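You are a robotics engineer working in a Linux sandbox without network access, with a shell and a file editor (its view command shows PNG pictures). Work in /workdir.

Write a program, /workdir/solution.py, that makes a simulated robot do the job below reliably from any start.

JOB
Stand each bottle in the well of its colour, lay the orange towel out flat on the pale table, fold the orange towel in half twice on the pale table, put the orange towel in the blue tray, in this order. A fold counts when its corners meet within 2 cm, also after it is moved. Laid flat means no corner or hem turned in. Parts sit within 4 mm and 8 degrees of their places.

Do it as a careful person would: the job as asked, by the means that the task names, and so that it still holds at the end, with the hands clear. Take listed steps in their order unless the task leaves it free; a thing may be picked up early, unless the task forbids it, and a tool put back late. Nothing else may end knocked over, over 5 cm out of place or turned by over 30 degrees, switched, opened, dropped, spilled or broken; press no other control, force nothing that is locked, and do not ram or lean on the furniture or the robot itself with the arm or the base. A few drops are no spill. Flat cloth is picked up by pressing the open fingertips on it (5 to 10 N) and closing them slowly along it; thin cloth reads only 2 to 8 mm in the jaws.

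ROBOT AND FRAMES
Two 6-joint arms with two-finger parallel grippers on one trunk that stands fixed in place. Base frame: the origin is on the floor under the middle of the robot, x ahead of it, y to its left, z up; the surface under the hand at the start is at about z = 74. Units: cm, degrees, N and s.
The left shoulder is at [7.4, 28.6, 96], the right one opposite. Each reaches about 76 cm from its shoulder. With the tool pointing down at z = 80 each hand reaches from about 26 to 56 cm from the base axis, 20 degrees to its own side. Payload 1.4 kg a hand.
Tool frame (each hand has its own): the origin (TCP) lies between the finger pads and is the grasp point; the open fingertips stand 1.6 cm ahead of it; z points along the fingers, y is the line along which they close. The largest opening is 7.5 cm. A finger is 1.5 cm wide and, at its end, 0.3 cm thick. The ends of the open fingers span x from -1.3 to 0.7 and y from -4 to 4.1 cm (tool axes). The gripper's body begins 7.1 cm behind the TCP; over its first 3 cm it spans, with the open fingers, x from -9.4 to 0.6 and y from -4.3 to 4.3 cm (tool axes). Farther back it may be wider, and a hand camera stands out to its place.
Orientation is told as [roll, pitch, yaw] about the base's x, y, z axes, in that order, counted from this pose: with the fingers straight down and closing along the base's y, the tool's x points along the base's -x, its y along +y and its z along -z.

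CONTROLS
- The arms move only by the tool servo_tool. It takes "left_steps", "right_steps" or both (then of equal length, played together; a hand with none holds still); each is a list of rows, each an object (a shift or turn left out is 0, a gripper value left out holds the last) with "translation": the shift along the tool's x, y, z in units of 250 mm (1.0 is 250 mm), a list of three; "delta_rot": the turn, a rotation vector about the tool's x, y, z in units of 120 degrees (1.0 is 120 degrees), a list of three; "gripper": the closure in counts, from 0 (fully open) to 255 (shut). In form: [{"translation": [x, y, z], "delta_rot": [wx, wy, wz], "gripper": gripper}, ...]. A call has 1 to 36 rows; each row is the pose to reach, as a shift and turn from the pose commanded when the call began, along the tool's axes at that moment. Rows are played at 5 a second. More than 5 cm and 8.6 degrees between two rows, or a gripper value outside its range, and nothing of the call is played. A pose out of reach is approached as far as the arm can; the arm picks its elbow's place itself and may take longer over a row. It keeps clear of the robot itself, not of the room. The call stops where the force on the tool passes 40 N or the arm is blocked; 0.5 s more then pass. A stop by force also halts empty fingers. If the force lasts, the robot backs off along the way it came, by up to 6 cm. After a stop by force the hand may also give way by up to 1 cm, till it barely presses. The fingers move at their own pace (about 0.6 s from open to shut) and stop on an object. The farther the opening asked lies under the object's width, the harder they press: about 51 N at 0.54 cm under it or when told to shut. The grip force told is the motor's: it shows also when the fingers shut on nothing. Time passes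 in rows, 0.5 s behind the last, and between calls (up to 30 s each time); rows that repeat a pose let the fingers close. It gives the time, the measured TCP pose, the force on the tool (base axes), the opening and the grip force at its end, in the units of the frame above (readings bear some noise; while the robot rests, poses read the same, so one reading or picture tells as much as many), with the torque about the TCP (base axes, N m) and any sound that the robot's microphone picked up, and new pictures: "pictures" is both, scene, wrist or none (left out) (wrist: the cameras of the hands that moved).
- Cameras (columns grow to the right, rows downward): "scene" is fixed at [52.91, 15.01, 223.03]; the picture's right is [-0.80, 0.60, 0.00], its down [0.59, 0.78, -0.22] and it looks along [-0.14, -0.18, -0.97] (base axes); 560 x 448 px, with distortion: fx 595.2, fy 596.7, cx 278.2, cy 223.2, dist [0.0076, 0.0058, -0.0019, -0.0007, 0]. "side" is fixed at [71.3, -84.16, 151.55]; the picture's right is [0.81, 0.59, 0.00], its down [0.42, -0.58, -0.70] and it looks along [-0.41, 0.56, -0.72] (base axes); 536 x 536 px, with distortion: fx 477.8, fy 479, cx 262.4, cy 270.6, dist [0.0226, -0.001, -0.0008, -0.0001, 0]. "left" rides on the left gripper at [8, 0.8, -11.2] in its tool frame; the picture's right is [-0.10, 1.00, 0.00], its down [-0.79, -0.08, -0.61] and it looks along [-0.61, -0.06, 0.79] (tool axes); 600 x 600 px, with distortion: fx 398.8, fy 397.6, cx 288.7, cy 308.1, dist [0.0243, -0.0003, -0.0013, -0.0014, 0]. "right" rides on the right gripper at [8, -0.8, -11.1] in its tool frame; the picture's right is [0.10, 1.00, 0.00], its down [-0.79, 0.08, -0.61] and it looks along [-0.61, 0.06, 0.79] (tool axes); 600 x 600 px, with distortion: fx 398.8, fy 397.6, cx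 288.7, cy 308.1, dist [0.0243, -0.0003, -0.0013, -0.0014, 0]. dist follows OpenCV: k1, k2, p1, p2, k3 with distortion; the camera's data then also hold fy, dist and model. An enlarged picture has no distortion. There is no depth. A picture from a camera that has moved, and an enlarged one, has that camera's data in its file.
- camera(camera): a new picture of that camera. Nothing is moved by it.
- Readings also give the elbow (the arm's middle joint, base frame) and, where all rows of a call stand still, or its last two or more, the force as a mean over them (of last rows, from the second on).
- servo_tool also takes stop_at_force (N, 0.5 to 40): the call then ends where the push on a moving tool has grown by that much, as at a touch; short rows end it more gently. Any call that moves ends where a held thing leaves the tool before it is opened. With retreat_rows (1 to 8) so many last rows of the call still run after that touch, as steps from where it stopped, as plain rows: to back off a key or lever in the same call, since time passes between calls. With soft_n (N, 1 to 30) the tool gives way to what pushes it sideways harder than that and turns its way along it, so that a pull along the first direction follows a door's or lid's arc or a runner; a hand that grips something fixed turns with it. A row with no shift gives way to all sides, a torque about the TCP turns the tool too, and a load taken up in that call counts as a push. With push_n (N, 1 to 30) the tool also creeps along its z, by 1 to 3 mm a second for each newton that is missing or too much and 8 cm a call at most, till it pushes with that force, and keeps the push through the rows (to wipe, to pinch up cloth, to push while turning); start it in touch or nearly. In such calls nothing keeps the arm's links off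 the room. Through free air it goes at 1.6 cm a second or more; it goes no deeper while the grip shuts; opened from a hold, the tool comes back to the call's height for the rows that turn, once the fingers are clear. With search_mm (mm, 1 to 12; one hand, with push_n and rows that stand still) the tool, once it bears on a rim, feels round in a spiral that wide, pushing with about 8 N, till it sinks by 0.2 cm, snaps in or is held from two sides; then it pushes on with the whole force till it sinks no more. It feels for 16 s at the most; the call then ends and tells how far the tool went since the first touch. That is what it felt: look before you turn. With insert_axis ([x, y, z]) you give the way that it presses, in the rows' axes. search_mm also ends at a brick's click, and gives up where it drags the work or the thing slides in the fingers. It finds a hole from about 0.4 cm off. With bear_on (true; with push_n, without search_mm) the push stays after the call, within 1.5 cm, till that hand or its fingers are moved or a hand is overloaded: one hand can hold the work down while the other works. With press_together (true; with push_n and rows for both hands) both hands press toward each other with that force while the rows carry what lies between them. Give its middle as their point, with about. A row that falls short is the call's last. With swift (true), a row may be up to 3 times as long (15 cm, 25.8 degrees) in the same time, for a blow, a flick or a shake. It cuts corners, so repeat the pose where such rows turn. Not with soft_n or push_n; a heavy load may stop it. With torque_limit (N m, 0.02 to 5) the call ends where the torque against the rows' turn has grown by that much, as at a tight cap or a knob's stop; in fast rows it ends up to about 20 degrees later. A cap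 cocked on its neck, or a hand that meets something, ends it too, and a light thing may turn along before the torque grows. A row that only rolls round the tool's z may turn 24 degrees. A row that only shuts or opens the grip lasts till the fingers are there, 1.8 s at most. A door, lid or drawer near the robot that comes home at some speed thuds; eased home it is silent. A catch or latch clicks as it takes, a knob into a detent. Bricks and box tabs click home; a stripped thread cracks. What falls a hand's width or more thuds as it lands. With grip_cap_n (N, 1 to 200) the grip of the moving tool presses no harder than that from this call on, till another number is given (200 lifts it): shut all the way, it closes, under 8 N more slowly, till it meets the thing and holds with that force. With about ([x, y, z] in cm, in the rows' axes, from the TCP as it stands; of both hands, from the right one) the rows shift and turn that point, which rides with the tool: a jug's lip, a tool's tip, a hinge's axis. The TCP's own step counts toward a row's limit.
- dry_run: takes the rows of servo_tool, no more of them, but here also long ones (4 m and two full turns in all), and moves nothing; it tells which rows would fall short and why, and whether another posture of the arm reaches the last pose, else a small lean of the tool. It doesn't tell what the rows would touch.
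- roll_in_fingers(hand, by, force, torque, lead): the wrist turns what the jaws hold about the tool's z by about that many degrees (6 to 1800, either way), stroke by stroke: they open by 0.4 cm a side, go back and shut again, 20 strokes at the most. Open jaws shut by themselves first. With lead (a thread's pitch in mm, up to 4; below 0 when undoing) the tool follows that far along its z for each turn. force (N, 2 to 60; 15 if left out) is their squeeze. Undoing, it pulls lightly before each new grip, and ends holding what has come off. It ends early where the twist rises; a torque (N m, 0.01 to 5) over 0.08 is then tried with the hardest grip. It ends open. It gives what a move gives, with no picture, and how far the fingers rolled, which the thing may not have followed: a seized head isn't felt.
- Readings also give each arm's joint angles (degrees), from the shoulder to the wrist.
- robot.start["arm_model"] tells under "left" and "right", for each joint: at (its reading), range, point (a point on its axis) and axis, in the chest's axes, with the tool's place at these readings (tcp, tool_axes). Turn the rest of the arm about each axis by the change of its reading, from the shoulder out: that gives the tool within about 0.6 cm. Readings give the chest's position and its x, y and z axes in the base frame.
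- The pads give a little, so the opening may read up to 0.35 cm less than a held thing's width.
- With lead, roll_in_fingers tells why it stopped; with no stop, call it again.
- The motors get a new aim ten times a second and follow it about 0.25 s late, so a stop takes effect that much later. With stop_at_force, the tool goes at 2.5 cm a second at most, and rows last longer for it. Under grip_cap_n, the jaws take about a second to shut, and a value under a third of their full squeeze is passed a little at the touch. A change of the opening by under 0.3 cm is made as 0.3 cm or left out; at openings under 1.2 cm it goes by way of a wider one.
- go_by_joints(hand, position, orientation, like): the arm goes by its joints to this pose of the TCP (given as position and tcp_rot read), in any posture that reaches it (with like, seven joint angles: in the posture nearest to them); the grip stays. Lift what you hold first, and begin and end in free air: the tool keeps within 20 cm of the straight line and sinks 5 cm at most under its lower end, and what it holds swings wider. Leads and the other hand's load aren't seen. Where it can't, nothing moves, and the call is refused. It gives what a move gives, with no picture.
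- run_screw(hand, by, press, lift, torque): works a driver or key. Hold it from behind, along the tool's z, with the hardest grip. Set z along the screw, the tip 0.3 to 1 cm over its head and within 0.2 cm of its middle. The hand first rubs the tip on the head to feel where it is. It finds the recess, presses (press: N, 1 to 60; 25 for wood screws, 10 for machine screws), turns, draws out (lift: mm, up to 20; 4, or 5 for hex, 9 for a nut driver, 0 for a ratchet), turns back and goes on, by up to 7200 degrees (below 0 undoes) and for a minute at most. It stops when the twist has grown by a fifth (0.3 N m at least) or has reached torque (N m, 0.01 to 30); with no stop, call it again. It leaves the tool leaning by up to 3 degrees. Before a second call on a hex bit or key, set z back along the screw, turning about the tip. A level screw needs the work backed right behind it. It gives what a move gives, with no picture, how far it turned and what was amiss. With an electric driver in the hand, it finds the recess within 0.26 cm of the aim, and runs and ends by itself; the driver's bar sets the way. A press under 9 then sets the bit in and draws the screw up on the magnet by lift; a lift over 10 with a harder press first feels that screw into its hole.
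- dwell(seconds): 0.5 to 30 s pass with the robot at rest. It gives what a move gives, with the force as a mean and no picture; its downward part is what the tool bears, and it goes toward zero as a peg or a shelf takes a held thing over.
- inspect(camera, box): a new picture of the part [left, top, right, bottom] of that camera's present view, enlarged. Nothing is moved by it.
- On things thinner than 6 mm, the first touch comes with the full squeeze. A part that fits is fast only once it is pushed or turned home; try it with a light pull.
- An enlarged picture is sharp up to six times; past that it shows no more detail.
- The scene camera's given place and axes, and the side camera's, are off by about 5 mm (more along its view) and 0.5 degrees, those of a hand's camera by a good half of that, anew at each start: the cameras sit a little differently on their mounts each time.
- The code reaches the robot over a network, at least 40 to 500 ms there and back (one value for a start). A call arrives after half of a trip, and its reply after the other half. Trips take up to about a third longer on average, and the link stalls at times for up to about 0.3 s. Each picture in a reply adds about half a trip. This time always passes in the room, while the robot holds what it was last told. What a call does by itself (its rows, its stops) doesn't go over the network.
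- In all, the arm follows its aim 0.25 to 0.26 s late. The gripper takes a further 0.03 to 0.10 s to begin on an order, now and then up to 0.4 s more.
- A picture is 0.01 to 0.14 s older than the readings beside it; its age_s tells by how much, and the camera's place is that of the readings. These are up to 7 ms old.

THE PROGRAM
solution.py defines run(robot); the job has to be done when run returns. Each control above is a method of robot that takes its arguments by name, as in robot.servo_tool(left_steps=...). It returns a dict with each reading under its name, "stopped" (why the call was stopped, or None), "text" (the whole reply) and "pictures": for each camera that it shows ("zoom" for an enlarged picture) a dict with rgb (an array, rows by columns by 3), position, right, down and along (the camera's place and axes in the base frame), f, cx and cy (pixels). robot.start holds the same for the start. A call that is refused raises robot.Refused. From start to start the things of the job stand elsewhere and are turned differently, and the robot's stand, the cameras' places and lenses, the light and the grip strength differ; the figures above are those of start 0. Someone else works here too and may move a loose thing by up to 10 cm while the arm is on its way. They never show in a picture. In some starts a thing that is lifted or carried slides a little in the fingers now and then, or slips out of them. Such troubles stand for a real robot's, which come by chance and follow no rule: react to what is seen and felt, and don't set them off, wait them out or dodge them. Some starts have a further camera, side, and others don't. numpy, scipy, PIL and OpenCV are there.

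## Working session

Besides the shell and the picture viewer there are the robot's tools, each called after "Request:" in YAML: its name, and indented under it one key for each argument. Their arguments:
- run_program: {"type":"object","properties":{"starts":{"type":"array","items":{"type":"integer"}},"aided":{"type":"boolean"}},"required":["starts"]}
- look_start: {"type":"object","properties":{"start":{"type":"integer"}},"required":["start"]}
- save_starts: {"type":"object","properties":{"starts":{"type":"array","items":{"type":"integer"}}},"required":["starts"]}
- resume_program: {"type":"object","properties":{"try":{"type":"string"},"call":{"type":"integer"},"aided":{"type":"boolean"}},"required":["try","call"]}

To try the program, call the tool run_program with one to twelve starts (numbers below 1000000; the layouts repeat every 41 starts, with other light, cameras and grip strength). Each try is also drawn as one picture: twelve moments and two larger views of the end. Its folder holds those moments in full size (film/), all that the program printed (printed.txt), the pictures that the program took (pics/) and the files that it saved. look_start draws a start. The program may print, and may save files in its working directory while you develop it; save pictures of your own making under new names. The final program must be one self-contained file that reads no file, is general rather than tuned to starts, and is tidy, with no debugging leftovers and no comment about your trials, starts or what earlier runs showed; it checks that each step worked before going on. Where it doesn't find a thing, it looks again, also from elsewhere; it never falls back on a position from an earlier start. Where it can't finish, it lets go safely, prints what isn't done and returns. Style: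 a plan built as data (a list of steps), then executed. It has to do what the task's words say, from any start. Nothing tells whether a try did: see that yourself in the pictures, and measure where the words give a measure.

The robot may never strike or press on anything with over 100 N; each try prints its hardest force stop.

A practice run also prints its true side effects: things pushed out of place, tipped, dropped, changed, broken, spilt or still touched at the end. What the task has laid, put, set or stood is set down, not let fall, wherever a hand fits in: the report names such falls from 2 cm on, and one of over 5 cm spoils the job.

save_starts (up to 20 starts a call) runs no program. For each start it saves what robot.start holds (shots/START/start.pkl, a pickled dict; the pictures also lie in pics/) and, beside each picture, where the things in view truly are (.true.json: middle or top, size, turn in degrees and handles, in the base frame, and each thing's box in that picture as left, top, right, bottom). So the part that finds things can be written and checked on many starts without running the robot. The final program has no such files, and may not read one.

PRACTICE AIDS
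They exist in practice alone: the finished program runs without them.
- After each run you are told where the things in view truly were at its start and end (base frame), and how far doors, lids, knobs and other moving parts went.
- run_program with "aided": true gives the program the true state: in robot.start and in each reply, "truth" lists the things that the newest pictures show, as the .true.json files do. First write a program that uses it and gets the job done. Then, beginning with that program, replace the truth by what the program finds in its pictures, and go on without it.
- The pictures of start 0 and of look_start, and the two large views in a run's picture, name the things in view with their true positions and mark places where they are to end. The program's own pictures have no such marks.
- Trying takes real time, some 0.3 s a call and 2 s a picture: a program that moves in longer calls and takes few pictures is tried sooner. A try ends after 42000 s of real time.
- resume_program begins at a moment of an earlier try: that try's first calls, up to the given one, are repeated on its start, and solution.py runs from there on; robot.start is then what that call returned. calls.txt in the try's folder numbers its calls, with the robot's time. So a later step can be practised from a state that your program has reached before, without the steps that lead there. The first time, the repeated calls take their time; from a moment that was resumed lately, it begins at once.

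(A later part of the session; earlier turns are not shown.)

```bash
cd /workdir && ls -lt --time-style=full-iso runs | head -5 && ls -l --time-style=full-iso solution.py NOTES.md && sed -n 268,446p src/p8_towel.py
```

```text
total 1424
drwxr-xr-x 4 agent agent 4096 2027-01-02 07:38:55.472851604 +0000 082_start18
drwxr-xr-x 4 agent agent 4096 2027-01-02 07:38:22.304850018 +0000 082_start28
drwxr-xr-x 4 agent agent 4096 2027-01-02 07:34:06.264837778 +0000 082_start21
drwxr-xr-x 4 agent agent 4096 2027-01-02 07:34:01.132837532 +0000 082_start26
-rw-r--r-- 1 agent agent  19827 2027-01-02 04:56:47.904386565 +0000 NOTES.md
-rw-r--r-- 1 agent agent 142055 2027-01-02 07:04:21.642262047 +0000 solution.py
    motion = norm(inverse(hand, poses[0]) - inverse(hand, rig.arms[hand].aim))
    obstacles, other = obstacles + [PLATE_BERTH, ball(shoulder(hand), 8.5)], rig.arms[opposite(hand)].aim
    cost = dislike(yaw) + (more / 12) ** 2 + (twist / 25) ** 2 + (motion / 150) ** 2 + np.max(
        [awkwardness(rig, hand, pose, obstacles, FULL_OPENING, other) for pose in poses], axis=0)
    k = cost.argmin(); dbg("level pose", hand, point, yaw[k], lean + more[k], roll + twist[k], cost[k])  #dbg
    if np.isinf(cost.min()):
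        raise Trouble("the hanging towel's end is out of reach")
    return [chosen(pose, cost.argmin()) for pose in poses]


def find_lowest(rig, room, hand):
    """The lowest point of the hanging towel, as a hand's camera sees it from two sides at its level."""
    top, obstacles = rig.arms[opposite(hand)].tip, room.obstacles()
    lowest, sights, barred = top - 49 * UP, [], []

    def tried_already(yaw):
        return sum((np.maximum(45 - abs(wrapped(yaw - bearing(way))), 0) / 12) ** 2
                   for way in barred + [ray for _, ray in sights[-1:]])

    for _ in range(6):
        pose, = level_poses(rig, hand, lowest, obstacles, [(15, -4)], 72, 0, tried_already)
        try:
            approach(rig, {hand: pose}, obstacles + [hanging_room(rig, opposite(hand))],
                     opening=FULL_OPENING, rest=1)
        except Trouble:
            dbg("BARRED", sys.exc_info()[1])  #dbg
            barred.append(pose.R[:, 2])
            continue
        sight = sight_lowest(rig.hand_view(hand))
        if not sight:
            lowest = top + 0.75 * (lowest - top)
        elif abs(sight[1][2]) > 0.22:
            lowest = lowest + 0.7 * (crossing([sight], lowest)[0] - lowest)
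        else:
            sights = sights[-1:] + [sight]
            lowest, miss = crossing(sights, lowest)
            dbg("lowest", lowest - top, miss, sight[1]); dbg("     ", *_true_towel())  #dbg
            if sights[0][1] @ sight[1] < 0.95 and miss < 1.3 and norm((lowest - top)[:2]) < 16:
                return lowest
        lowest = top + np.clip(lowest - top, [-10, -10, -55], [10, 10, -22])
    raise Trouble("the hanging towel's end cannot be made out")


def catch_lowest(rig, room, hand):
    """Take the lowest point of the hanging towel, which is always a corner.

    The hand comes from its own side, so that the towel does not wind round its arm later, and
    with its camera up, so that its slanting fingers reach no cloth higher up.
    """
    top, obstacles = rig.arms[opposite(hand)].tip, room.obstacles()
    for attempt in range(3):
        goal = find_lowest(rig, room, hand) + (1.9 + 0.7 * attempt) * UP
        start, *way = level_poses(rig, hand, goal, obstacles, CATCHING, 80, 180,
                                  lambda yaw: heading(yaw) @ (goal - top) / 4 + 3 * (HANDS[hand] * yaw > -45))
        approach(rig, {hand: start}, obstacles + [hanging_room(rig, opposite(hand))])
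        rig.go(hand, *way, speed=14)
        if PICS: rig.hand_view(hand)  #dbg
        rig.set_jaws([hand], 0.0)
        for _ in range(3):
            rig.call("dwell", seconds=0.8)
            if rig.arms[hand].opening < 1:
                break
        if PICS: rig.hand_view(hand); dbg("caught", hand_span(rig), rig.arms[hand].opening, *_true_towel())  #dbg
        if hand in holding(rig):
            return
        rig.go(hand, start, opening=FULL_OPENING)
    raise Trouble(f"the {hand} hand missed the hanging towel's end")


def tip_over(rig, room, lane, yaws, high):
    """Turn the towel that hangs from the high hand end over end, with the other hand at its foot."""
    length = 0.92 * hand_span(rig)
    span = max(0.54 * length, 19)
    top, drop = HANG_HEIGHT - 5, np.sqrt(max(length ** 2 - span ** 2, 0))
    first, last = (station(yaws, shifted(lane, HANDS[hand] * (6 - span / 2) * lane.R[:, 1]), 15,
                           paired(hand, top, top - drop), span, paired(hand, -140, -60), 60,
                           paired(hand, 70, 30)) for hand in (high, opposite(high)))
    level = station(yaws, lane, 13, top - drop / 2, max(length, span), -90, 60, 30)
    if PICS: carry(rig, [first, level], room.obstacles(), speed=18); dbg_side(rig, 32)  #dbg
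    if PICS: return carry(rig, [last], room.obstacles(), speed=18)  #dbg
    carry(rig, [first, level, last], room.obstacles(), speed=18)


# Speed, rest and places (ahead, height) that lay a hanging towel away from the robot. Its free end
# has to touch down slowly and at a flat angle, or the hem gets tucked under.
LAYING_AWAY = [(12, 4, [(1.5, 45.5)]), (6, 0, [(3, 44.5), (18, 37.5)]), (15, 0, [(26, 28), (33, 17), (37, 5)])]


def take_next_tip(rig, room, lane, hands, spot):
    """Let the first of these hands go, and pinch up the tip of the towel that lies near a spot."""
    let_go(rig, {hands[0]: lane.R[:, 0]}, room.obstacles())
    clear_view(rig, spot + circle(12), room.obstacles(), hands)
    room.towel = room.top = find_towel(rig.look_around(spot, 26), partial(behind_arms, rig))
    dbg_side(rig)  #dbg
    tips = [tip for tip in tips_near(room.towel, spot, 2.5) if norm(tip - spot) < 15]
    return take_tip(rig, room, lane, hands, tips[:2])


def trail_corner(rig, room, lane, hand):
    """Trail a caught corner out and pinch it from the table, so that the towel hangs open from it."""
    hang(rig, room, lane, hand, CAUGHT)
    carry(rig, [station({hand: CAUGHT}, lane, ahead, height, 12, -150, 60, lean) for ahead, height, lean
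                in ((9, 42, 45), (8, 19, 40), (19, 12, 35), (30, 3, 25))], room.obstacles(), speed=17)
    spot = at_height(rig.arms[hand].tip, TABLE_Z) + 2 * lane.R[:, 0]
    return take_next_tip(rig, room, lane, [hand, opposite(hand)], spot)


def exchange_corner(rig, room, lane, yaws, hand):
    """Lay a hand's end of the diagonal away, and take the corner beside the other end; gives its yaw."""
    pair = partial(paired, hand)
    for speed, rest, places in LAYING_AWAY:
        carry(rig, [station(yaws, lane, pair(ahead, 9), pair(height + 1, 9), 24, pair(-130, -50), 60, pair(45, 0))
                    for ahead, height in places], room.obstacles(), speed=speed, rest=rest)
    return take_next_tip(rig, room, lane, [hand], placed(lane, [8, 12 * HANDS[hand], 0]))[1]


def stretch(rig, room, lane, yaws):
    """Lift the towel and draw it taut between the hands; gives the span for that."""
    over, slack = partial(station, yaws, lane, 12), max(0.85 * hand_span(rig), 17)
    carry(rig, [over(24, slack, -SPLAY, 60), over(42, slack, -10, 60)], room.obstacles())
    carry(rig, [over(42, 52, -35, 60)], room.obstacles(), stop_at_force=7)
    dbg("span", slack, hand_span(rig) - 0.7)  #dbg
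    dbg_side(rig, 32)  #dbg
    return hand_span(rig) - 0.7


def take_short_edge(rig, room, lane):
    """Go from corner to corner of the crumpled towel, up to a short edge; gives the yaws and span.

    The hand that came second leads the next time, since its side of the towel hangs out best.
    """
    spot = placed(lane, [5, 12 * HANDS[room.lead], 0])
    tips, folded = tips_near(room.towel, spot, 9) + list(room.towel.points[::30]), room.layers > 1
    if folded:
        tips = tips_near(room.top, placed(fit_sheet(room.towel).pose, [11, 14, 0]), 9) + list(room.top.points[::30])
    high, yaw = take_tip(rig, room, lane, [room.lead, opposite(room.lead)], tips)
    for _ in range(5):
        low = room.lead = opposite(high)
        dbg_cap()  #dbg
        yaws = {high: yaw, low: CAUGHT}
        hang(rig, room, lane, high, yaw)
        catch_lowest(rig, room, low)
        length = hand_span(rig)
        dbg("LENGTH", length)  #dbg
        tip_over(rig, room, lane, yaws, high)
        if length < ROUGH_DIAGONAL:
            room.layers = 2 if folded and length < HALF_DIAGONAL else 1
            high, yaw = trail_corner(rig, room, lane, low)
            continue
        yaws[low] = exchange_corner(rig, room, lane, yaws, low)
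        span = stretch(rig, room, lane, yaws)
        if 20.5 < span < 31.5:
            return yaws, span
        if length < TRUE_DIAGONAL:
            high, yaw = low, yaws[low]
    raise Trouble("no short edge of the towel came to hand")


def shake_out(rig, room, lane, yaws, span):
    """Lay the hanging towel away from the robot, so that its free end lies open."""
    for speed, rest, places in LAYING_AWAY:
        carry(rig, [station(yaws, lane, *place, span, 0, 60) for place in places], room.obstacles(),
              speed=speed, rest=rest)
    let_go(rig, dict.fromkeys(yaws, -lane.R[:, 0]), room.obstacles())


def hand_span(rig):
    return norm(rig.arms["left"].tip - rig.arms["right"].tip)


def lift_edge(rig, room, lane, corners):
    """Lift the towel by the corners of its near edge; gives the hands' yaws, and their span when taut."""
    line, pinches, then = edge_between(*corners), {}, {}
    for (hand, side), corner in zip(HANDS.items(), corners):
        anchor = corner + line.R @ [3.5, -2.7 * side, LAYER]
        pinches[hand] = Pinch(anchor, bearing(line.R[:, 0]) - side * SPLAY, 5.8, 1.5)
        end = Pose(placed(lane, local(line, anchor) + 3 * UP), lane.R)
        then[hand] = joined(end, inverted(Pose(anchor, line.R)))
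    poses, _ = take_corners(rig, room, corners, pinches, then, 6)
```

```bash
cd /workdir && diff src_bak081/p7_cloth.py src/p7_cloth.py; diff src_bak081/p8_towel.py src/p8_towel.py; cat dev/c3.py; cat src/p9_job.py
```

```text
5c5
< TILTS = combinations(*[range(-105, 106, 15)] * 3).T
---
> TILTS = np.hstack([combinations(*[range(-105, 106, 15)] * 3), combinations(*[range(-10, 11, 5)] * 3)]).T
10,11c10,11
< # sweeps along the bearing inward. Without drift, both sweep toward each other.
< Pinch = namedtuple("Pinch", "anchor inward opening tilt drift", defaults=[1])
---
> # sweeps along the bearing inward. To stay under thick cloth, it may scoop by so much more tilt.
> Pinch = namedtuple("Pinch", "anchor inward opening tilt scoop", defaults=[0])
35,36c35,39
<     drift = pinch.drift * (pinch.opening - width) / 2
<     return shifted(pose, drift * to_inner_finger(pinch, pose.R) * [1, 1, -1])
---
>     step = pinch.opening * np.sin(np.radians(pinch.tilt))
>     scoop = np.clip(np.degrees(np.arcsin(step / max(width, abs(step), 0.1))) - pinch.tilt, 0, pinch.scoop)
>     R = turn_by(scoop * np.cross(heading(pinch.inward), UP)) @ pose.R
>     drift = (pinch.opening * to_inner_finger(pinch, pose.R) - width * to_inner_finger(pinch, R)) / 2
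>     return tip_pose(pose.p + pose.R @ FINGERTIP + drift * [1, 1, -1], R)
54a58
>         shut = closed_to(pinch, low, 1.0)
59c63
<                 (low, pinch.opening), (closed_to(pinch, low, 1.0), 1.0)))
---
>                 (low, pinch.opening), (shut, 1.0)))
61c65
<             later = awkwardness(rig, hand, joined(then[hand], low), obstacles)
---
>             later = awkwardness(rig, hand, joined(then[hand], Pose(low.p, shut.R)), obstacles)
98c102
<     rig.travel({hand: [Pose(rig.arms[hand].pose.p + 3.5 * UP, pose.R)]
---
>     rig.travel({hand: [Pose(rig.arms[hand].pose.p + 3.5 * UP, closed_to(pinches[hand], pose, 0).R)]
39a40
>     beyond = norm(points[:, -1] - at_height(shoulder("left"), BOARD_Z)) + 2.3 - HIGH_REACH
41c42
<                      + ((y + 5) / 8) ** 2 + (facing / 8) ** 2)
---
>                      + ((y + 5) / 8) ** 2 + (facing / 8) ** 2 + np.maximum(beyond, 0) ** 2 / 1.2)
92a94
>     room.tray = tray if stopped else chosen(frames, last)
164c166
<     return poses, pinned
---
>     return {hand: closed_to(pinches[hand], pose, 0) for hand, pose in poses.items()}, pinned
505,507c507,510
< Fold = namedtuple("Fold", "layers pinch inset lift arc short aside taut")
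< FIRST_FOLD = Fold(1, (4.2, 6.2, 3.0), 2.7, [(0, 9), (-3.5, 20)],
<                   [(-18, 16), (-9, 13.5), (-3, 6.5)], (0.3, 0.5), -0.05, 0.5)
---
> # A pinch that is thicker than the layers has rolled them up, and they unroll by a multiple of that.
> Fold = namedtuple("Fold", "layers pinch inset lift arc short aside taut unroll")
> FIRST_FOLD = Fold(1, (4.2, 6.2, 3.0), 2.7, [(0, 9), (-3.5, 21.5)],
>                   [(-18, 16), (-9, 13.5), (-3, 6.5)], (0.8, 0.5), 0.4, 0.5, (0, 0))
509c512,513
<                    [(-6.5, 8), (-3.5, 6.5), (-1.5, 4.3)], (0.5, 0.4), 0.2, 0.3)
---
>                    [(-6.5, 8), (-3.5, 6.5), (-1.5, 4.3)], (0.6, 0.4), 0.2, 0.3, (0, 4))
> END_PINCH = (5.6, 7.4, 15, 0)
579a584
>     shorts = fold.short + fold.unroll * np.clip([arm.opening - LAYER for arm in rig.arms.values()], -0.2, 0.35)
588c593
<         for (hand, side), corner, short in zip(HANDS.items(), sheet.corners, fold.short)))
---
>         for (hand, side), corner, short in zip(HANDS.items(), sheet.corners, shorts)))
663c668,669
<     return Pose(tray.p, tray.R @ turn("z", 90))
---
>     """The line in the tray on which the towel is laid: toward the far wall, well off the robot's plate."""
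>     return Pose(placed(tray, [0, 3.2, 0]), tray.R @ turn("z", 90))
668c674
<     sheet = fit_sheet(room.towel)
---
>     sheet, (depth, *jaws) = fit_sheet(room.towel), END_PINCH
670c676
<     pinches = {hand: Pinch(placed(end, [5.6, 0, 3.3 * LAYER]), bearing(end.R[:, 0]), 7.4, 15)
---
>     pinches = {hand: Pinch(placed(end, [depth, 0, 3.3 * LAYER]), bearing(end.R[:, 0]), *jaws)
710c716
<     carry(rig, arc(held, [(-1, 9), (-5, 10)]) + arc(line, [(6, 10)]), obstacles, 0.3, speed=9)
---
>     carry(rig, arc(held, [(-1, 9), (-5, 10)]) + arc(line, [(3.8, 10)]), obstacles, 0.3, speed=9)
712c718
<     carry(rig, arc(line, [(3.5, 6), (1.5, 3.2), (1, 2.6)]), obstacles, 0.3, speed=6)
---
>     carry(rig, arc(line, [(2, 6), (0.5, 3.2), (0, 2.6)]), obstacles, 0.3, speed=6)
# c3.py RUNNO: what the hand cameras show on the table at the strip's ends after the lift
import sys,os,glob,re,ast; sys.path.insert(0,'/workdir/dev')
from v import views
from sol import *
ims=[]
for d in sorted(sum((glob.glob(f'/workdir/runs/{r}*') for r in sys.argv[1:]),[])):
    run=os.path.basename(d);L=open(d+'/log.txt').read().split('\n');num=lambda l:int(l[1:l.index(' ')])
    ns=[num(l) for l in L if 'PHASE lifted' in l]
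    if not ns: continue
    V=views(run);by={v.n:v for v in V}
    for n in ns:
        sc=[v for v in V if v.n<n and v.name=='scene'][-1];sh=fit_sheet(find_towel(sc,lambda p:np.zeros(len(p),bool),2.4))
        ends=[edge_between(*sh.corners[p]) for p in ([3,0],[1,2])]
        for (h,s),e,v in zip(HANDS.items(),ends,(by[n-1],by[n])):
            P=placed(e,np.stack(np.meshgrid(np.arange(-3,7,0.1),-s*np.arange(-7,7,0.1),[0.5]),-1)[:,:,0])
            im=sample(v.rgb,v.pixel(P)).astype(np.uint8);m=sample(coloured(v,'orange'),v.pixel(P))>0.5
            im[m&~morph(m,cv2.MORPH_ERODE,1)]=(0,255,255);im[::10,::10]=255;im[:,30]=(0,0,255);im[70]=(0,0,255)
            im=cv2.resize(im,(150,210));ims.append(cv2.putText(im,'%s:%d%s'%(run.split('start')[1],n,h[0]),(2,14),0,0.5,(0,255,0),1))
k=11
while len(ims)%k: ims.append(0*ims[0])
cv2.imwrite('/workdir/viz/a.jpg',np.vstack([np.hstack(ims[i:i+k]) for i in range(0,len(ims),k)])[...,::-1],[1,90])
# ---------------------------------------------------------------- the job

# act makes one attempt and looks at its outcome, and done judges that outcome. After a mishap,
# recover puts down what the hands hold and looks afresh. needs is the step whose outcome this one
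# builds on, and after are steps that go before it but that it can do without.
Step = namedtuple("Step", "name act done recover attempts needs after", defaults=[None, ()])


def recover_bottles(rig, room):
    if not holds_bottle(rig, room):
        room.held = None
        rig.set_jaws(HANDS, 3.9, grip_cap_n=200)
    survey_bench(rig, room)
    if room.held:
        park_bottle(rig, room)


def recover_towel(rig, room):
    """Lay down whatever cloth the hands still hold, and look at it afresh."""
    tips = {hand: rig.arms[hand].tip for hand in holding(rig)}
    top = max((tip[2] for tip in tips.values()), default=TABLE_Z)
    tips = {hand: tip for hand, tip in tips.items() if tip[2] > top - 12}
    with contextlib.suppress(Trouble):
        for hand in set(HANDS) - set(tips):
            rig.set_jaws([hand], 5.0, rest=2)
            raise_hands(rig, room.obstacles(), [hand])
            if top > TABLE_Z + 24:
                make_way(rig, hand, room.obstacles())
        if tips:
            way = placed(plan_lane(room.obstacles())[1], [30, 0, 0]) - np.mean(list(tips.values()), 0)
            way *= top > TABLE_Z + 24
            carry(rig, [({hand: Pose(at_height(tip + along * way, tip[2] + down * (TABLE_Z + 3.5 - tip[2])),
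                                     rig.arms[hand].aim.R) for hand, tip in tips.items()}, 40)
                        for along, down in ((0.7, 0.3), (1, 1))], room.obstacles(but=["tray"]), speed=12)
    rig.set_jaws(HANDS, 5.0)
    survey_towel(rig, room)


def empty_hands(rig, room):
    (recover_bottles if room.held else recover_towel)(rig, room)


def hands_are_clear(rig, room):
    return not room.held and all(arm.opening > 3 and arm.tip[2] > TRAVEL_Z - 3 for arm in rig.arms.values())


def build_plan(rig):
    """The steps of the job, in their order."""
    ready = Step("calibrate the arms and the cameras", calibrate, lambda room: room.calibrated,
                 lambda rig, room: raise_hands(rig, []), 3)
    bench = Step("find the bottles' holder", survey_bench, lambda room: room.holder,
                 recover_bottles, 3, ready)
    bottles = Step("stand each bottle in its well", seat_next_bottle, all_seated,
                   recover_bottles, 30, bench)
    found = Step("find the towel and the tray", survey_towel, lambda room: room.towel and room.tray,
                 recover_towel, 3, bench)
    roomy = Step("make room for the towel", make_room, has_room, recover_towel, 8)
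    flat = Step("lay the towel out flat", flatten_towel, lies_flat, recover_towel, 30,
                found, [bottles, roomy])
    halved = Step("fold the towel in half", partial(fold_towel, FIRST_FOLD), is_halved,
                  recover_towel, 16, flat, [bottles])
    quartered = Step("fold the towel in half again", partial(fold_towel, SECOND_FOLD), is_quartered,
                     recover_towel, 12, halved)
    fetched = Step("bring the tray up to the towel", fetch_tray, partial(tray_is_near, rig),
                   recover_towel, 16, quartered)
    stowed = Step("put the towel in the tray", put_in_tray, is_stowed, recover_towel, 12,
                  fetched, [bottles])
    tidy = Step("put the tray back", lambda rig, room: move_tray(rig, room, room.tray_home),
                lambda room: not room.tray_home or tray_is_at(room, room.tray_home, 2.5), recover_towel, 6)
    clear = Step("leave the hands empty and clear", empty_hands, partial(hands_are_clear, rig), empty_hands, 2)
    kept = Step("leave the towel in the tray with its corners within 2 cm", None,
                lambda room: is_stowed(room) and room.gap <= FOLD_TOLERANCE, None, 0)
    return [ready, bench, bottles, found, flat, halved, quartered, stowed, tidy, clear, kept]


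def attempt(rig, room, name, action):
    """Run an action; gives what went wrong, if anything did."""
    try:
        action(rig, room)
    except Exception as trouble:
        print(f"{name}: {trouble}")
        dbg("TROUBLE", trouble, "" if isinstance(trouble, Trouble) else traceback.format_exc())  #dbg
        return str(trouble)
    return None


def carry_out(rig, room, step):
    """Attempt a step until it is done, making good the steps that go before it if need be."""
    while not step.done(room):
        if room.tries[step.name] >= step.attempts or step.needs and not carry_out(rig, room, step.needs):
            return False
        for earlier in step.after:
            carry_out(rig, room, earlier)
        room.tries[step.name] += 1
        dbg("STEP", step.name, room.tries[step.name]); dbg_cap(60 if "flat" in step.name else 200)  #dbg
        mishap, declined, rig.declined = attempt(rig, room, step.name, step.act), rig.declined, 0
        for _ in range(3):
            if not mishap or not attempt(rig, room, step.name, step.recover):
                break
        rig.declined = declined + 1 if mishap == OUT_OF_REACH else 0
    return True


def run(robot):
    rig, room, undone = Rig(robot), Room(), []
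    for step in build_plan(rig):
        if step.needs in undone or not carry_out(rig, room, step):
            undone.append(step)
    print("Not done: " + "; ".join(step.name for step in undone) if undone else "The job is done.")
```

```bash
cd /workdir && sed -n 175,521p src/p1_base.py
```

```text
    return np.degrees(np.stack(
        [np.radians(swing), lift, bend, np.pi + pitch - lift - bend, tilt, roll], -1))


def joint_slack(q):
    """Degrees left before the first joint comes to its end; below 0 is out of reach."""
    return np.minimum(np.minimum(q - JOINT_RANGE[:, 0], JOINT_RANGE[:, 1] - q).min(-1),
                      WRIST_OVER_ELBOW + q[..., 2] - q[..., 3])


def joint_errors(q, errors):
    """True minus read joint angles: six zero offsets, and the sag of four joints."""
    lift, fore, pitch, tilt = np.radians(
        [q[..., 1], q[..., 1] + q[..., 2] - FOREARM_BEND, q[..., 1:4].sum(-1) - 180, q[..., 4]])
    lever = np.sin(fore) - 0.35 * np.sin(pitch)
    load = np.stack([0 * lift, (np.sin(lift) + lever) / 2, lever, -np.sin(pitch),
                     -np.sin(tilt) * np.cos(pitch), 0 * lift], -1)
    return errors[:6] + load * np.r_[0, errors[6:10], 0]


# Six joint offsets, four sags, and the shift and turn of the hand camera on its mount.
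USUAL_ERRORS = np.r_[np.zeros(6), 0, 0.45, 0.55, 0.13, np.zeros(6)]
ERROR_SPREAD = np.r_[1.2, 0.7, 0.9, 2, 2, 2, [0.25] * 4, [0.22] * 3, [0.25] * 3]


class Arm:
    """One arm: converts between true poses and those that its motors read and are told."""

    def __init__(self, hand, reading):
        self.hand = hand
        self.errors, self.joints = USUAL_ERRORS, None
        self.take(reading)
        self.told = self.read
        view = View.of(reading["pictures"][hand])
        self.mount = Pose(local(self.read, view.pose.p), self.read.R.T @ view.pose.R)
        self.camera = View(view.rgb, view.K, self.mount)

    def take(self, reading):
        self.read = Pose(np.array(reading[self.hand + "_position"], float),
                         turn("xyz", reading[self.hand + "_tcp_rot"]) @ FINGERS_DOWN)
        self.joints = reading.get(self.hand + "_joint angles", self.joints)
        self.opening = reading[self.hand + "_grip_width"]
        self.force = np.array(reading[self.hand + "_force"], float)

    def truly(self, pose, errors=None):
        q = inverse(self.hand, pose)
        return forward(self.hand, q + joint_errors(q, self.errors if errors is None else errors))

    def joints_for(self, pose):
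        q = inverse(self.hand, pose)
        return q - joint_errors(q, self.errors)

    def slack(self, pose):
        return joint_slack(self.joints_for(pose))

    def command(self, pose):
        """The pose to tell the motors so that the tool truly comes to this one, or nearest."""
        q = self.joints_for(pose)
        bend = max(0, SAFE_ELBOW - q[2], (q[3] - q[2] - WRIST_OVER_ELBOW) / 1.5)
        q[1:4] += [-bend / 2, bend, -bend / 2]
        return forward(self.hand, np.clip(q, *(JOINT_RANGE + [0.3, -0.3]).T))

    def camera_pose(self, read, errors):
        tool = self.truly(read, errors)
        return Pose(tool.p + tool.R @ (self.mount.p + errors[10:13]),
                    tool.R @ turn_by(errors[13:16]) @ self.mount.R)

    @property
    def pose(self):
        return self.truly(self.read)

    @property
    def aim(self):
        return self.truly(self.told)

    @property
    def tip(self):
        return placed(self.pose, FINGERTIP)

    def between(self, a, b, fractions):
        """Poses on the way from a to b: straight where the joints allow it."""
        t = np.asarray(fractions)[:, None]
        line = a.p + t * (b.p - a.p)
        straight = Pose(line, a.R @ turn_by(t * turn_vector(a.R.T @ b.R)))
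        qa, qb = inverse(self.hand, a), inverse(self.hand, b)
        swung = forward(self.hand, qa + t * (qb - qa))
        least = min(0.2, joint_slack(qa), joint_slack(qb)) - 0.1
        for way in (straight, Pose(line, swung.R)):
            if joint_slack(inverse(self.hand, way)).min() >= least:
                return way
        return swung


# ---------------------------------------------------------------- pictures

class Grid:
    """A level raster: its rows run along x and its columns along y."""

    def __init__(self, low, high, step):
        self.low, self.step = np.array(low[:2], float), step
        self.shape = tuple(np.ceil((np.array(high[:2]) - self.low) / step).astype(int))

    @classmethod
    def around(cls, centre, radius, step):
        return cls(np.asarray(centre) - radius, np.asarray(centre) + radius, step)

    def point(self, cells, z=TABLE_Z):
        return at_height(self.low + self.step * np.asarray(cells, float), z)

    def points(self, z=TABLE_Z):
        return self.point(np.moveaxis(np.indices(self.shape), 0, -1), z)

    def corners(self, z=TABLE_Z):
        return self.point(np.array([[0, 0], [0, 1], [1, 1], [1, 0]]) * self.shape, z)

    def pixel(self, points):
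        return ((np.asarray(points)[..., :2] - self.low) / self.step)[..., ::-1]


class View:
    """A picture freed of distortion, with the pose of its camera."""

    def __init__(self, rgb, K, pose):
        self.rgb, self.K, self.pose = rgb, K, pose
        self.balance = np.ones(3)

    @classmethod
    def of(cls, picture):
        K = np.array([[picture["f"], 0, picture["cx"]],
                      [0, picture.get("fy", picture["f"]), picture["cy"]], [0, 0, 1]], float)
        rgb = np.ascontiguousarray(picture["rgb"], np.uint8)
        if picture.get("dist") is not None:
            rgb = cv2.undistort(rgb, K, np.array(picture["dist"], float))
        axes = np.array([picture[k] for k in ("right", "down", "along")], float).T
        return cls(rgb, K, Pose(np.array(picture["position"], float), axes))

    def pixel(self, points):
        seen = local(self.pose, np.asarray(points, float)) @ self.K.T
        return seen[..., :2] / np.maximum(seen[..., 2:], 1e-3)

    def ray(self, pixels):
        return at_height(pixels, 1) @ np.linalg.inv(self.K).T @ self.pose.R.T

    def point(self, pixels, z):
        ray = self.ray(pixels)
        return self.pose.p + ray * (z - self.pose.p[2]) / np.minimum(ray[..., 2:], -1e-3)

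    def table_points(self):
        return self.point(np.indices(self.rgb.shape[1::-1]).T, TABLE_Z)

    def shows(self, points, border=0):
        px = self.pixel(points)
        return np.all((px >= border) & (px < np.array(self.rgb.shape[1::-1]) - 1 - border), -1)

    def from_above(self, image, grid, z=TABLE_Z):
        """The image, as it falls on a grid at height z."""
        H = self.K @ self.pose.R.T @ np.c_[[0, grid.step, 0], [grid.step, 0, 0],
                                           grid.point([0, 0], z) - self.pose.p]
        flat = cv2.warpPerspective(image, H, grid.shape[::-1],
                                   flags=cv2.INTER_LINEAR | cv2.WARP_INVERSE_MAP)
        rows, columns = np.ogrid[:grid.shape[0], :grid.shape[1]]
        flat[H[2, 0] * columns + H[2, 1] * rows + H[2, 2] < 1] = 0
        return flat


def sample(image, pixels):
    pixels = np.asarray(pixels, np.float32)
    flat = pixels.reshape(-1, pixels.shape[-2] if pixels.ndim > 1 else 1, 2)
    values = cv2.remap(np.asarray(image, np.float32), flat, None, cv2.INTER_LINEAR)
    return values.reshape(pixels.shape[:-1] + image.shape[2:])


def blurred(image, sigma):
    return cv2.GaussianBlur(np.asarray(image, np.float32), (0, 0), sigma)


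def morph(mask, operation, radius):
    disc = cv2.getStructuringElement(cv2.MORPH_ELLIPSE, (2 * radius + 1,) * 2)
    return cv2.morphologyEx(mask.astype(np.uint8), operation, disc) > 0


def hull_mask(shape, pixels):
    mask = np.zeros(shape[:2], np.uint8)
    corners = np.round(np.clip(pixels, -9000, 9000)).astype(np.int32).reshape(-1, 2)
    return cv2.fillConvexPoly(mask, cv2.convexHull(corners), 1) > 0


def patches(mask, least=1):
    """The connected parts of a mask with at least so many pixels, the largest first."""
    count, labels, stats, _ = cv2.connectedComponentsWithStats(mask.astype(np.uint8))
    areas = stats[:, cv2.CC_STAT_AREA]
    return [labels == k for k in 1 + np.argsort(-areas[1:count])[:12] if areas[k] >= least]


# ---------------------------------------------------------------- the robot

OUT_OF_REACH = "out of reach"


class Rig:
    """The robot's controls in terms of true poses and calibrated views."""

    def __init__(self, robot):
        self.robot = robot
        self.arms = {hand: Arm(hand, robot.start) for hand in HANDS}
        self.scene = View.of(robot.start["pictures"]["scene"])
        self.balance = {camera: np.ones(3) for camera in ("scene", *HANDS)}
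        # How often in a row the robot has declined a pose that the arm model allows.
        self.declined = 0

    def call(self, control, **arguments):
        try:
            reply = getattr(self.robot, control)(**arguments)
        except self.robot.Refused as refusal:
            raise Trouble(f"{control} was refused: {refusal}") from None
        for arm in self.arms.values():
            if arm.hand + "_position" in reply:
                arm.take(reply)
        return reply

    def look(self, points):
        """An enlarged scene picture that takes in these points."""
        px = self.scene.pixel(points)
        size = np.array(self.scene.rgb.shape[1::-1])
        span = size * np.clip((np.ptp(px, axis=0) / size).max(), 1 / 6, 1)
        corner = np.clip((px.min(0) + px.max(0) - span) / 2, 0, size - span)
        if span[0] > 0.9 * size[0]:
            picture = self.call("camera", camera="scene")["pictures"]["scene"]
        else:
            box = [int(v) for v in (*corner, *(corner + span))]
            picture = self.call("inspect", camera="scene", box=box)["pictures"]["zoom"]
        view = View.of(picture)
        view.pose, view.balance = self.scene.pose, self.balance["scene"]
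        dbg_view(self, view, "scene")  #dbg
        return view

    def look_around(self, centre, radius):
        return self.look(centre + circle(radius))

    def hand_view(self, hand):
        view = View.of(self.call("camera", camera=hand)["pictures"][hand])
        arm = self.arms[hand]
        view.pose, view.balance = arm.camera_pose(arm.read, arm.errors), self.balance[hand]
        dbg_view(self, view, hand)  #dbg
        return view

    def commands(self, ways, speed):
        """For each hand, the poses to tell it row by row so that it passes its waypoints."""
        rows = {hand: [] for hand in ways}
        now = {hand: self.arms[hand].told for hand in ways}

        def told(hand, goal, count):
            arm = self.arms[hand]
            return arm.between(now[hand], arm.command(goal), np.linspace(0, 1, count + 1))

        def excess(leg):
            angles = norm(turn_vector(leg.R[:-1].transpose(0, 2, 1) @ leg.R[1:]))
            return max(norm(np.diff(leg.p, axis=0)).max() / min(speed / 5, 4.8), angles.max() / 8.3)

        for goals in zip(*ways.values()):
            count = 12
            for attempt in range(6):
                legs = [told(hand, goal, count) for hand, goal in zip(ways, goals)]
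                worst = max(map(excess, legs))
                if attempt and worst <= 1:
                    break
                count = max(1, int(np.ceil(count * worst)))
            for hand, leg in zip(ways, legs):
                rows[hand] += [Pose(p, R) for p, R in zip(leg.p[1:], leg.R[1:])]
                now[hand] = rows[hand][-1]
        return rows

    def steps(self, hand, poses, openings=None):
        origin = self.arms[hand].told
        steps = [{"translation": (local(origin, pose.p) / 25).tolist(),
                  "delta_rot": (turn_vector(origin.R.T @ pose.R) / 120).tolist()} for pose in poses]
        for step, opening in zip(steps, [] if openings is None else openings):
            step["gripper"] = int(round(255 * np.clip(1 - opening / FULL_OPENING, 0, 1)))
        return steps

    def move(self, ways, speed=23.0, opening=None, rest=0, loaded=False, **options):
        """Lead hands through their waypoints together; gives the reason if that was cut short.

        opening is one width for all rows, or a list of widths for the first rows.
        loaded tells that the hands press or pull, and so may rest away from their aim.
        """
        rows = self.commands(ways, speed)
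        count = max(len(next(iter(rows.values()))), np.size(opening)) + rest
        rows = {hand: poses + poses[-1:] * (count - len(poses)) for hand, poses in rows.items()}
        if opening is not None:
            opening = np.pad(np.atleast_1d(opening), (0, count), "edge")
        for first in range(0, count, 36):
            part = slice(first, first + 36)
            widths = None if opening is None else opening[part]
            steps = {hand + "_steps": self.steps(hand, rows[hand][part], widths) for hand in rows}
            reply = self.call("servo_tool", **steps, **options)
            stopped = OUT_OF_REACH if OUT_OF_REACH in reply["text"] else reply["stopped"]
            for hand in rows:
                arm, goal = self.arms[hand], rows[hand][part][-1]
                if norm(arm.read.p - goal.p) > 1.5 and not (stopped or loaded or options):
                    self.call("dwell", seconds=0.8)
                dbg_move(self, hand, goal, reply, options)  #dbg
                missed = (norm(arm.read.p - goal.p) > 0.45
                          or norm(turn_vector(goal.R.T @ arm.read.R)) > 1.5)
                unturned = norm(turn_vector(goal.R.T @ arm.told.R)) < 1
                if stopped or "push_n" in options or missed and not loaded:
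                    arm.told = Pose(arm.read.p, goal.R if options and unturned else arm.read.R)
                else:
                    arm.told = goal
            if stopped:
                return stopped
        return None

    def travel(self, ways, **options):
        """A move that has to run to its end."""
        stopped = self.move(ways, **options)
        if stopped:
            raise Trouble(stopped)

    def go(self, hand, *poses, **options):
        self.travel({hand: poses}, **options)

    def settle(self, hand, goal, tolerance):
        """Make up for what friction and sag leave between a hand and its goal, short of a touch."""
        arm = self.arms[hand]
        for _ in range(4):
            miss, twist = goal.p - arm.pose.p, turn_vector(goal.R @ arm.pose.R.T)
            there = norm(miss * [1, 1, 0.5]) < tolerance and norm(twist) < 12 * tolerance
            if there or miss[2] < -0.25 and arm.force[2] > 5:
                break
            self.go(hand, Pose(arm.aim.p + 0.8 * miss, turn_by(0.6 * twist) @ arm.aim.R))

    def set_jaws(self, hands, opening, **options):
        return self.move({hand: [self.arms[hand].aim] for hand in hands}, opening=opening,
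                         **options)

    def bend_elbow(self, hand):
        """Bring back an elbow that has snapped through, and the hand with it, up and inward."""
        arm = self.arms[hand]
        goal = arm.read.p + 9 * UP + 7 * unit((shoulder(hand) - arm.read.p) * [1, 1, 0])
        angles = Rotation.from_matrix(arm.read.R @ FINGERS_DOWN).as_euler("xyz", degrees=True)
        with contextlib.suppress(Trouble):
            self.call("go_by_joints", hand=hand, position=goal.tolist(), orientation=angles.tolist(),
                      like=[*arm.joints[:3], 60, *arm.joints[4:]])
        arm.told = arm.read
```

```bash
cd /workdir && cat > /tmp/e1.py <<'EOF'
import sys; sys.path.insert(0,'/workdir/dev')
from ed import *
sub('p7_cloth','''# sweeps along the bearing inward. To stay under thick cloth, it may scoop by so much more tilt.
Pinch = namedtuple("Pinch", "anchor inward opening tilt scoop", defaults=[0])''','''# sweeps along the bearing inward.
Pinch = namedtuple("Pinch", "anchor inward opening tilt")''')
fn('p7_cloth','closed_to','''def closed_to(pinch, pose, width):
    """The pose at which jaws that have closed to this width keep to the anchor and to the table."""
    return shifted(pose, (pinch.opening - width) / 2 * to_inner_finger(pinch, pose.R) * [1, 1, -1])
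''')
sub('p7_cloth','''        shut = closed_to(pinch, low, 1.0)
''','')
sub('p7_cloth','(low, pinch.opening), (shut, 1.0)))','(low, pinch.opening), (closed_to(pinch, low, 1.0), 1.0)))')
sub('p7_cloth','joined(then[hand], Pose(low.p, shut.R))','joined(then[hand], low)')
sub('p7_cloth','''    rig.travel({hand: [Pose(rig.arms[hand].pose.p + 3.5 * UP, closed_to(pinches[hand], pose, 0).R)]
                for hand, pose in poses.items()}, speed=8)''','''    rig.travel({hand: [Pose(rig.arms[hand].pose.p + FIRST_LIFT, pose.R)] for hand, pose in poses.items()},
               speed=8)''')
sub('p7_cloth','SPLAY = 36.0\n','SPLAY = 36.0\nFIRST_LIFT = 3.5 * UP\n')
sub('p7_cloth','''    if stopped and (stopped == OUT_OF_REACH or "stop_at_force" not in options):''','''    arrived = all(norm(rig.arms[hand].pose.p - way[-1].p) < 2.5 for hand, way in ways.items())
    if stopped and not arrived and (stopped == OUT_OF_REACH or "stop_at_force" not in options):''')
sub('p8_towel','''    return {hand: closed_to(pinches[hand], pose, 0) for hand, pose in poses.items()}, pinned''','''    return poses, pinned''')
sub('p8_towel','''0.3 * (room.layers - 1) / (1 + room.misses // 2)''','''min(0.3 * (room.layers - 1), 0.6) / (1 + room.misses // 2)''')
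sub('p8_towel','(0.8, 0.5), 0.4, 0.5, (0, 0))','(0.8, 0.5), 0.15, 0.5, (0, 0))')
sub('p8_towel','(0.6, 0.4), 0.2, 0.3, (0, 4))','(0.35, 0.3), 0.2, 0.3, (0, 2.5))')
sub('p8_towel','END_PINCH = (5.6, 7.4, 15, 0)','END_PINCH = (5.6, 7.4, 15)')
sub('p8_towel','placed(tray, [0, 3.2, 0])','placed(tray, [0, 2.8, 0])')
EOF
python3 /tmp/e1.py; grep -n "def bend_elbow" -B2 -A3 src/*.py | head; grep -n "bend_elbow" -B8 -A6 src/p2_reach.py; cat src/dbg.py src/all.py; sed -n 1,138p src/p6_towel_see.py
```

```text
src/p1_base.py-509-                         **options)
src/p1_base.py-510-
src/p1_base.py:511:    def bend_elbow(self, hand):
src/p1_base.py-512-        """Bring back an elbow that has snapped through, and the hand with it, up and inward."""
src/p1_base.py-513-        arm = self.arms[hand]
src/p1_base.py-514-        goal = arm.read.p + 9 * UP + 7 * unit((shoulder(hand) - arm.read.p) * [1, 1, 0])
138-
139-
140-def raise_hands(rig, obstacles, hands=tuple(HANDS)):
141-    """Draw low hands up to the height at which they pass over everything."""
142-    ways = {}
143-    for hand in hands:
144-        arm = rig.arms[hand]
145-        if arm.joints[3] < FOREARM_BEND:
146:            rig.bend_elbow(hand)
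147-        rise = TRAVEL_Z - placed(arm.aim, FINGERTIP)[2]
148-        if rise > 1:
149-            shift = at_height(combinations((-6, -3, 0, 3, 6), (-6, -3, 0, 3, 6)).T, rise)
150-            turns = np.tile(arm.aim.R, (len(shift), 1, 1))
151-            cost = norm(shift[:, :2]) + sum(np.minimum(awkwardness(
152-                rig, hand, Pose(arm.aim.p + share * shift, turns), obstacles, arm.opening), 30)

# ---- development only
import pickle, traceback, sys, time
np.set_printoptions(precision=2, suppress=True, linewidth=220)
_LOG = open('log.txt', 'w', buffering=1)
_S = dict(n=0, t=0, truth={}, views=0, last=None)
def _f(x): return round(float(x), 2) if isinstance(x, (float, np.floating)) else x
def dbg(*a): print('[%d %.0fs]' % (_S['n'], _S['t']), *map(_f, a), file=_LOG)
def dbg_move(rig, hand, goal, reply, options):
    arm = rig.arms[hand]
    dbg('   mv', hand[0], 'tip', arm.tip, 'err', arm.read.p - goal.p, norm(turn_vector(goal.R.T @ arm.read.R)), 'F', arm.force, 'w', arm.opening, options or '', reply['stopped'] or '',
        [l for l in reply['text'].split('\n') if not l.startswith(('left_', 'right_', 'chest', 'time', 'left joints', 'right joints', 'stopped in'))] or '')
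def dbg_view(rig, view, name):
    _S['views'] += 1
    view.id = _S['n']
    with open('views.pkl', 'ab') as f:
        pickle.dump(dict(n=_S['n'], name=name, jpg=cv2.imencode('.jpg', view.rgb, [1, 97, cv2.IMWRITE_JPEG_SAMPLING_FACTOR, cv2.IMWRITE_JPEG_SAMPLING_FACTOR_444])[1], K=view.K, pose=tuple(view.pose), balance=view.balance, truth=dict(_S['truth']),
                         tools={h: tuple(a.pose) for h, a in rig.arms.items()}, openings={h: a.opening for h, a in rig.arms.items()}), f)
def dbg_img(name, rgb): cv2.imwrite('d%03d_%s.jpg' % (_S['n'], name), np.ascontiguousarray(rgb[..., ::-1]))
def truth(name): return _S['truth'].get(name)
def _take_truth(reply):
    for t in reply.get('truth') or []: _S['truth'][t['name']] = t
_call = Rig.call
def _logged(self, control, **k):
    _S['n'] += 1
    reply = _call(self, control, **k)
    _S['t'] = reply.get('time', _S['t']); _S['last'] = reply
    _take_truth(reply)
    return reply
Rig.call = _logged
def save_cal(rig):
    pickle.dump(dict(errors={h: a.errors for h, a in rig.arms.items()}, scene=tuple(rig.scene.pose), balance=rig.balance), open('cal.pkl', 'wb'))
def dbg_bottle(view, mask, pose, room):
    im = view.rgb.copy(); im[morph(mask, cv2.MORPH_GRADIENT, 1) & mask] = (0, 255, 255)
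    cv2.polylines(im, [cv2.convexHull(np.round(view.pixel(placed(pose, BOTTLE))).astype(np.int32))], True, (255, 0, 255), 1)
    for w in WELLS: cv2.polylines(im, [np.round(np.clip(view.pixel(placed(room.holder.pose, w + circle(2.125))), -9000, 9000)).astype(np.int32)], True, (0, 0, 0), 1)
    dbg_img('b', im)

def _true_towel():
    t = truth('orange towel')
    if not t: return ''
    c = np.array(t['own_corners'])
    return ('TRUE', c.ravel(), 'top', t['top_z'], 'open', t['lies_open'], 'gaps03,12,01,23', np.array([norm((c[a] - c[b])[:2]) for a, b in ((0, 3), (1, 2), (0, 1), (2, 3))]))
def dbg_towel(room):
    s = fit_sheet(room.towel)
    dbg('TOWEL area', area_within(room.towel.points), 'at', s.pose.p[:2], bearing(s.pose.R[:, 0]), 'sides', s.sides, 'ragged', s.ragged, 'flaws', [round(c.flaw, 1).item() for c in find_corners(room.towel)])
    dbg('     ', *_true_towel())
    if room.top is not None:
        H = fit_sheet(room.towel).pose; dbg('TOP', area_within(room.top.points) / area_within(room.towel.points), *(corner_reach(room.towel.points, H, 2.6) - corner_reach(room.top.points, H)), room.layers, room.gap)
PICS = False
def dbg_side(rig, r=24):
    if not PICS or _S.get('side') is False: return
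    try:
        if 'side' not in _S: _S['side'] = rig.call('camera', camera='side')['pictures']['side']
        p = np.mean([rig.arms[h].tip for h in holding(rig) or HANDS], axis=0); p[2] = (p[2] + 74) / 2
        v = View.of(_S['side']); px = v.pixel(p + circle(r)); c = px.mean(0); s = max(np.ptp(px, axis=0).max() / 2, 45)
        c = np.clip(c, s, np.array(v.rgb.shape[1::-1]) - s)
        dbg_img('side', rig.call('inspect', camera='side', box=[int(c[0] - s), int(c[1] - s), int(c[0] + s), int(c[1] + s)])['pictures']['zoom']['rgb'])
        dbg('     ', *_true_towel())
    except Trouble: _S['side'] = False
def dbg_hold(rig, side=False):
    if not PICS: return
    for h in holding(rig): rig.hand_view(h)
    if side: dbg_side(rig, 18)
    else: dbg('     ', *_true_towel())
CAP = 900
class Capped(BaseException): pass
def dbg_cap(more=0):
    if _S['t'] > CAP + more: raise Capped
_run, _calibrate = run, calibrate
def calibrate(rig, room): _calibrate(rig, room); save_cal(rig)
def run(robot):
    _take_truth(robot.start)
    try: _run(robot)
    except Capped: print('capped')
def dbg_lowest(view, mask, ray):
    im = view.rgb.copy(); im[morph(mask, cv2.MORPH_GRADIENT, 1) & mask] = (0, 255, 255)
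    cv2.circle(im, tuple(int(v) for v in view.pixel(view.pose.p + 20 * ray)), 9, (255, 0, 255), 2)
    dbg_img('low', im[::-1, ::-1])
CAP=1300
# ---------------------------------------------------------------- seeing the towel

TOWEL_LENGTH, TOWEL_WIDTH, LAYER = 44.8, 29.8, 0.6
# Points of the outline, anticlockwise and a quarter of a cm apart, and which of them are truly
# the towel's edge rather than that of the picture or of an arm.
Outline = namedtuple("Outline", "points sure")
# inward halves the corner; flaw is near 0 where it is square and sharp, with straight sides.
Corner = namedtuple("Corner", "point inward angle flaw")
# Corners and sides run anticlockwise from the near left; ragged is the outline's distance from them.
Sheet = namedtuple("Sheet", "pose corners sides ragged")


def find_towel(view, hidden, height=LAYER):
    """The towel's outline in a view; hidden tells which points of the table cannot be seen."""
    orange = coloured(view, "orange")
    parts = patches(morph(mask_from_above(view, orange, TABLE), cv2.MORPH_OPEN, 3), 900)
    if not parts:
        raise Trouble("the orange towel is not in sight")
    extent = TABLE.point(np.argwhere(parts[0]))
    grid = Grid(extent.min(0) - 5, extent.max(0) + 5, 0.08)
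    mask = morph(mask_from_above(view, orange, grid, TABLE_Z + 0.7 * height), cv2.MORPH_OPEN, 2)
    points = traced(mask, grid)
    beside = points + 0.7 * unit(np.cross(np.roll(points, -2, 0) - np.roll(points, 2, 0), UP))
    on_wood = minimum_filter1d(sample(wooden(view), view.pixel(beside)), 7, mode="wrap") > 0.9
    return Outline(points, view.shows(points, 4) & (on_wood | ~hidden(points)))


def traced(mask, grid):
    contours = cv2.findContours(mask.astype(np.uint8), cv2.RETR_EXTERNAL, cv2.CHAIN_APPROX_NONE)[0]
    if not contours:
        raise Trouble("the orange towel cannot be made out")
    points = smoothed(grid.point(max(contours, key=cv2.contourArea)[:, 0, ::-1]), 2)
    along = np.r_[0, np.cumsum(norm(np.diff(points, axis=0)))]
    return np.stack([np.interp(np.arange(0, along[-1], 0.25), along, v) for v in points.T], -1)


def sharp_edges(shade, step):
    """How much more a picture changes across a short line than it does round about."""
    offsets, rises = at_height(step * (np.indices((31, 31)).T - 15), 0), []
    for facing in range(0, 180, 12):
        across, along, _ = (offsets @ turn("z", facing)).T
        kernels = (across * np.exp(-(across / width) ** 2 - (along / 0.7) ** 2) for width in (0.13, 0.45))
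        fine, broad = (cv2.filter2D(shade, -1, kernel / np.sum(kernel * across)) for kernel in kernels)
        rises.append(np.minimum(abs(fine), (fine - broad) * np.sign(fine)))
    return np.max(rises, axis=0)


def find_top(view, outline, height):
    """The outline of the towel's top layer, whose edges shade the layers under it."""
    grid, z = Grid(outline.points.min(0) - 2, outline.points.max(0) + 2, 0.08), TABLE_Z + height
    cloth = mask_from_above(view, coloured(view, "orange"), grid, z)
    green = view.from_above(view.rgb[..., 1].astype(np.float32), grid, z)
    edges = sharp_edges(np.log(green + 10), grid.step)
    plain = morph(cloth & (edges < 2.4 * np.median(edges[cloth])), cv2.MORPH_ERODE, 3)
    points = traced(morph((patches(plain) or [plain])[0], cv2.MORPH_DILATE, 6) & cloth, grid)
    return Outline(points, view.shows(points, 4))


def smoothed(loop, sigma):
    return gaussian_filter1d(loop, sigma, axis=0, mode="wrap")


def area_within(points):
    return np.cross(points, np.roll(points, -1, 0))[:, 2].sum() / 2


def find_corners(outline):
    """All places where the outline juts out."""
    loop = smoothed(outline.points, 1.2)
    near, middle, far = (np.array([np.roll(loop, -k, 0), np.roll(loop, k, 0)]) for k in (4, 10, 16))
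    sides = unit(far - near)
    angle = (bearing(sides[1]) - bearing(sides[0])) % 360
    bent = norm(np.cross(middle - near, sides)).sum(0)
    blunt = norm(np.cross(outline.points - near, sides)).sum(0)
    flaw = ((angle - 88) / 15) ** 2 + (bent / 0.2) ** 2 + (np.maximum(blunt - 0.25, 0) / 0.3) ** 2
    jut = (bearing(middle[1] - loop) - bearing(middle[0] - loop)) % 360
    peaks = ((jut == minimum_filter1d(jut, 21, mode="wrap")) & (jut < 155)
             & minimum_filter1d(outline.sure, 17, mode="wrap"))
    inward = unit(np.cross(UP, middle[0] - middle[1]))
    return [Corner(outline.points[k], inward[k], angle[k], flaw[k]) for k in np.flatnonzero(peaks)]


def sight_lowest(view):
    """The line of sight to the lowest point of the hanging towel, if that is in view."""
    mask = morph(coloured(view, "orange"), cv2.MORPH_OPEN, 3)
    for part in patches(mask, 1500):
        rays = unit(view.ray(np.argwhere(part)[:, ::-1]))
        if rays[:, 2].max() > 0.4:
            dbg_lowest(view, mask, unit(rays[rays[:, 2] < rays[:, 2].min() + 0.015].mean(0)))  #dbg
            return view.pose.p, unit(rays[rays[:, 2] < rays[:, 2].min() + 0.015].mean(0))
    return None


def crossing(sights, guess):
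    """The point nearest to lines of sight, and by how much they miss it; guess settles what they leave open."""
    def misses(point):
        return np.array([np.cross(point - eye, ray) for eye, ray in sights])

    point = least_squares(lambda point: np.append(misses(point), 0.06 * (point - guess)[:2]), guess).x
    return point, norm(misses(point)).max()


def edge_between(left, right):
    """A frame in the middle of an edge, with its y toward the left end."""
    return frame(at_height((left + right) / 2, TABLE_Z), bearing(left - right) - 90)


def fit_sheet(outline):
    """The four-sided figure that is nearest to an outline."""
    facing = (cv2.minAreaRect(outline.points[:, :2].astype(np.float32))[2] + 45) % 90 - 45
    corners = outline.points[(outline.points @ heading(facing + 135 + 90 * np.arange(4)).T).argmax(0)]
    sides = np.roll(corners, -1, 0) - corners
    inside = np.cross(unit(sides), outline.points[:, None] - corners)[..., 2].min(1)
    facing = bearing(sides[1] - sides[3] + np.cross(UP, sides[0] - sides[2]))
    return Sheet(frame(corners.mean(0), facing), corners, norm(sides), abs(inside).max())


def find_far_edge(outline, near, width):
    """The frame of the edge that stays on the table while the one at near is lifted."""
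    points = outline.points[outline.sure]
    points = points[local(near, points)[:, 0] > 12]
    if len(points) < 40:
        raise Trouble("the towel's far edge is not in sight")
    guess = Pose(placed(near, [np.percentile(local(near, points)[:, 0], 85), 0, 0]), near.R)
    points = points[local(guess, points)[:, 0] > -9]
    spread = np.array([5, 2, 0, 0, 0, 8])

    def misses(values):
        seen = local(moved(guess, values * spread), points)
        return np.r_[np.maximum(seen[:, 0], abs(seen[:, 1]) - width / 2) / 0.3, values]

    return moved(guess, spread * least_squares(misses, np.zeros(6), loss="soft_l1").x)


def corner_reach(points, pose, radius=1.0):
    """How far points reach outward along both axes of a frame, at its far and its near corners."""
    seen = local(pose, points)[:, :2] * np.array([[1, 1], [1, -1], [-1, 1], [-1, -1]])[:, None]
    return np.array([q[norm(q - q[q.sum(1).argmax()]) < radius].max(0) for q in seen])
```

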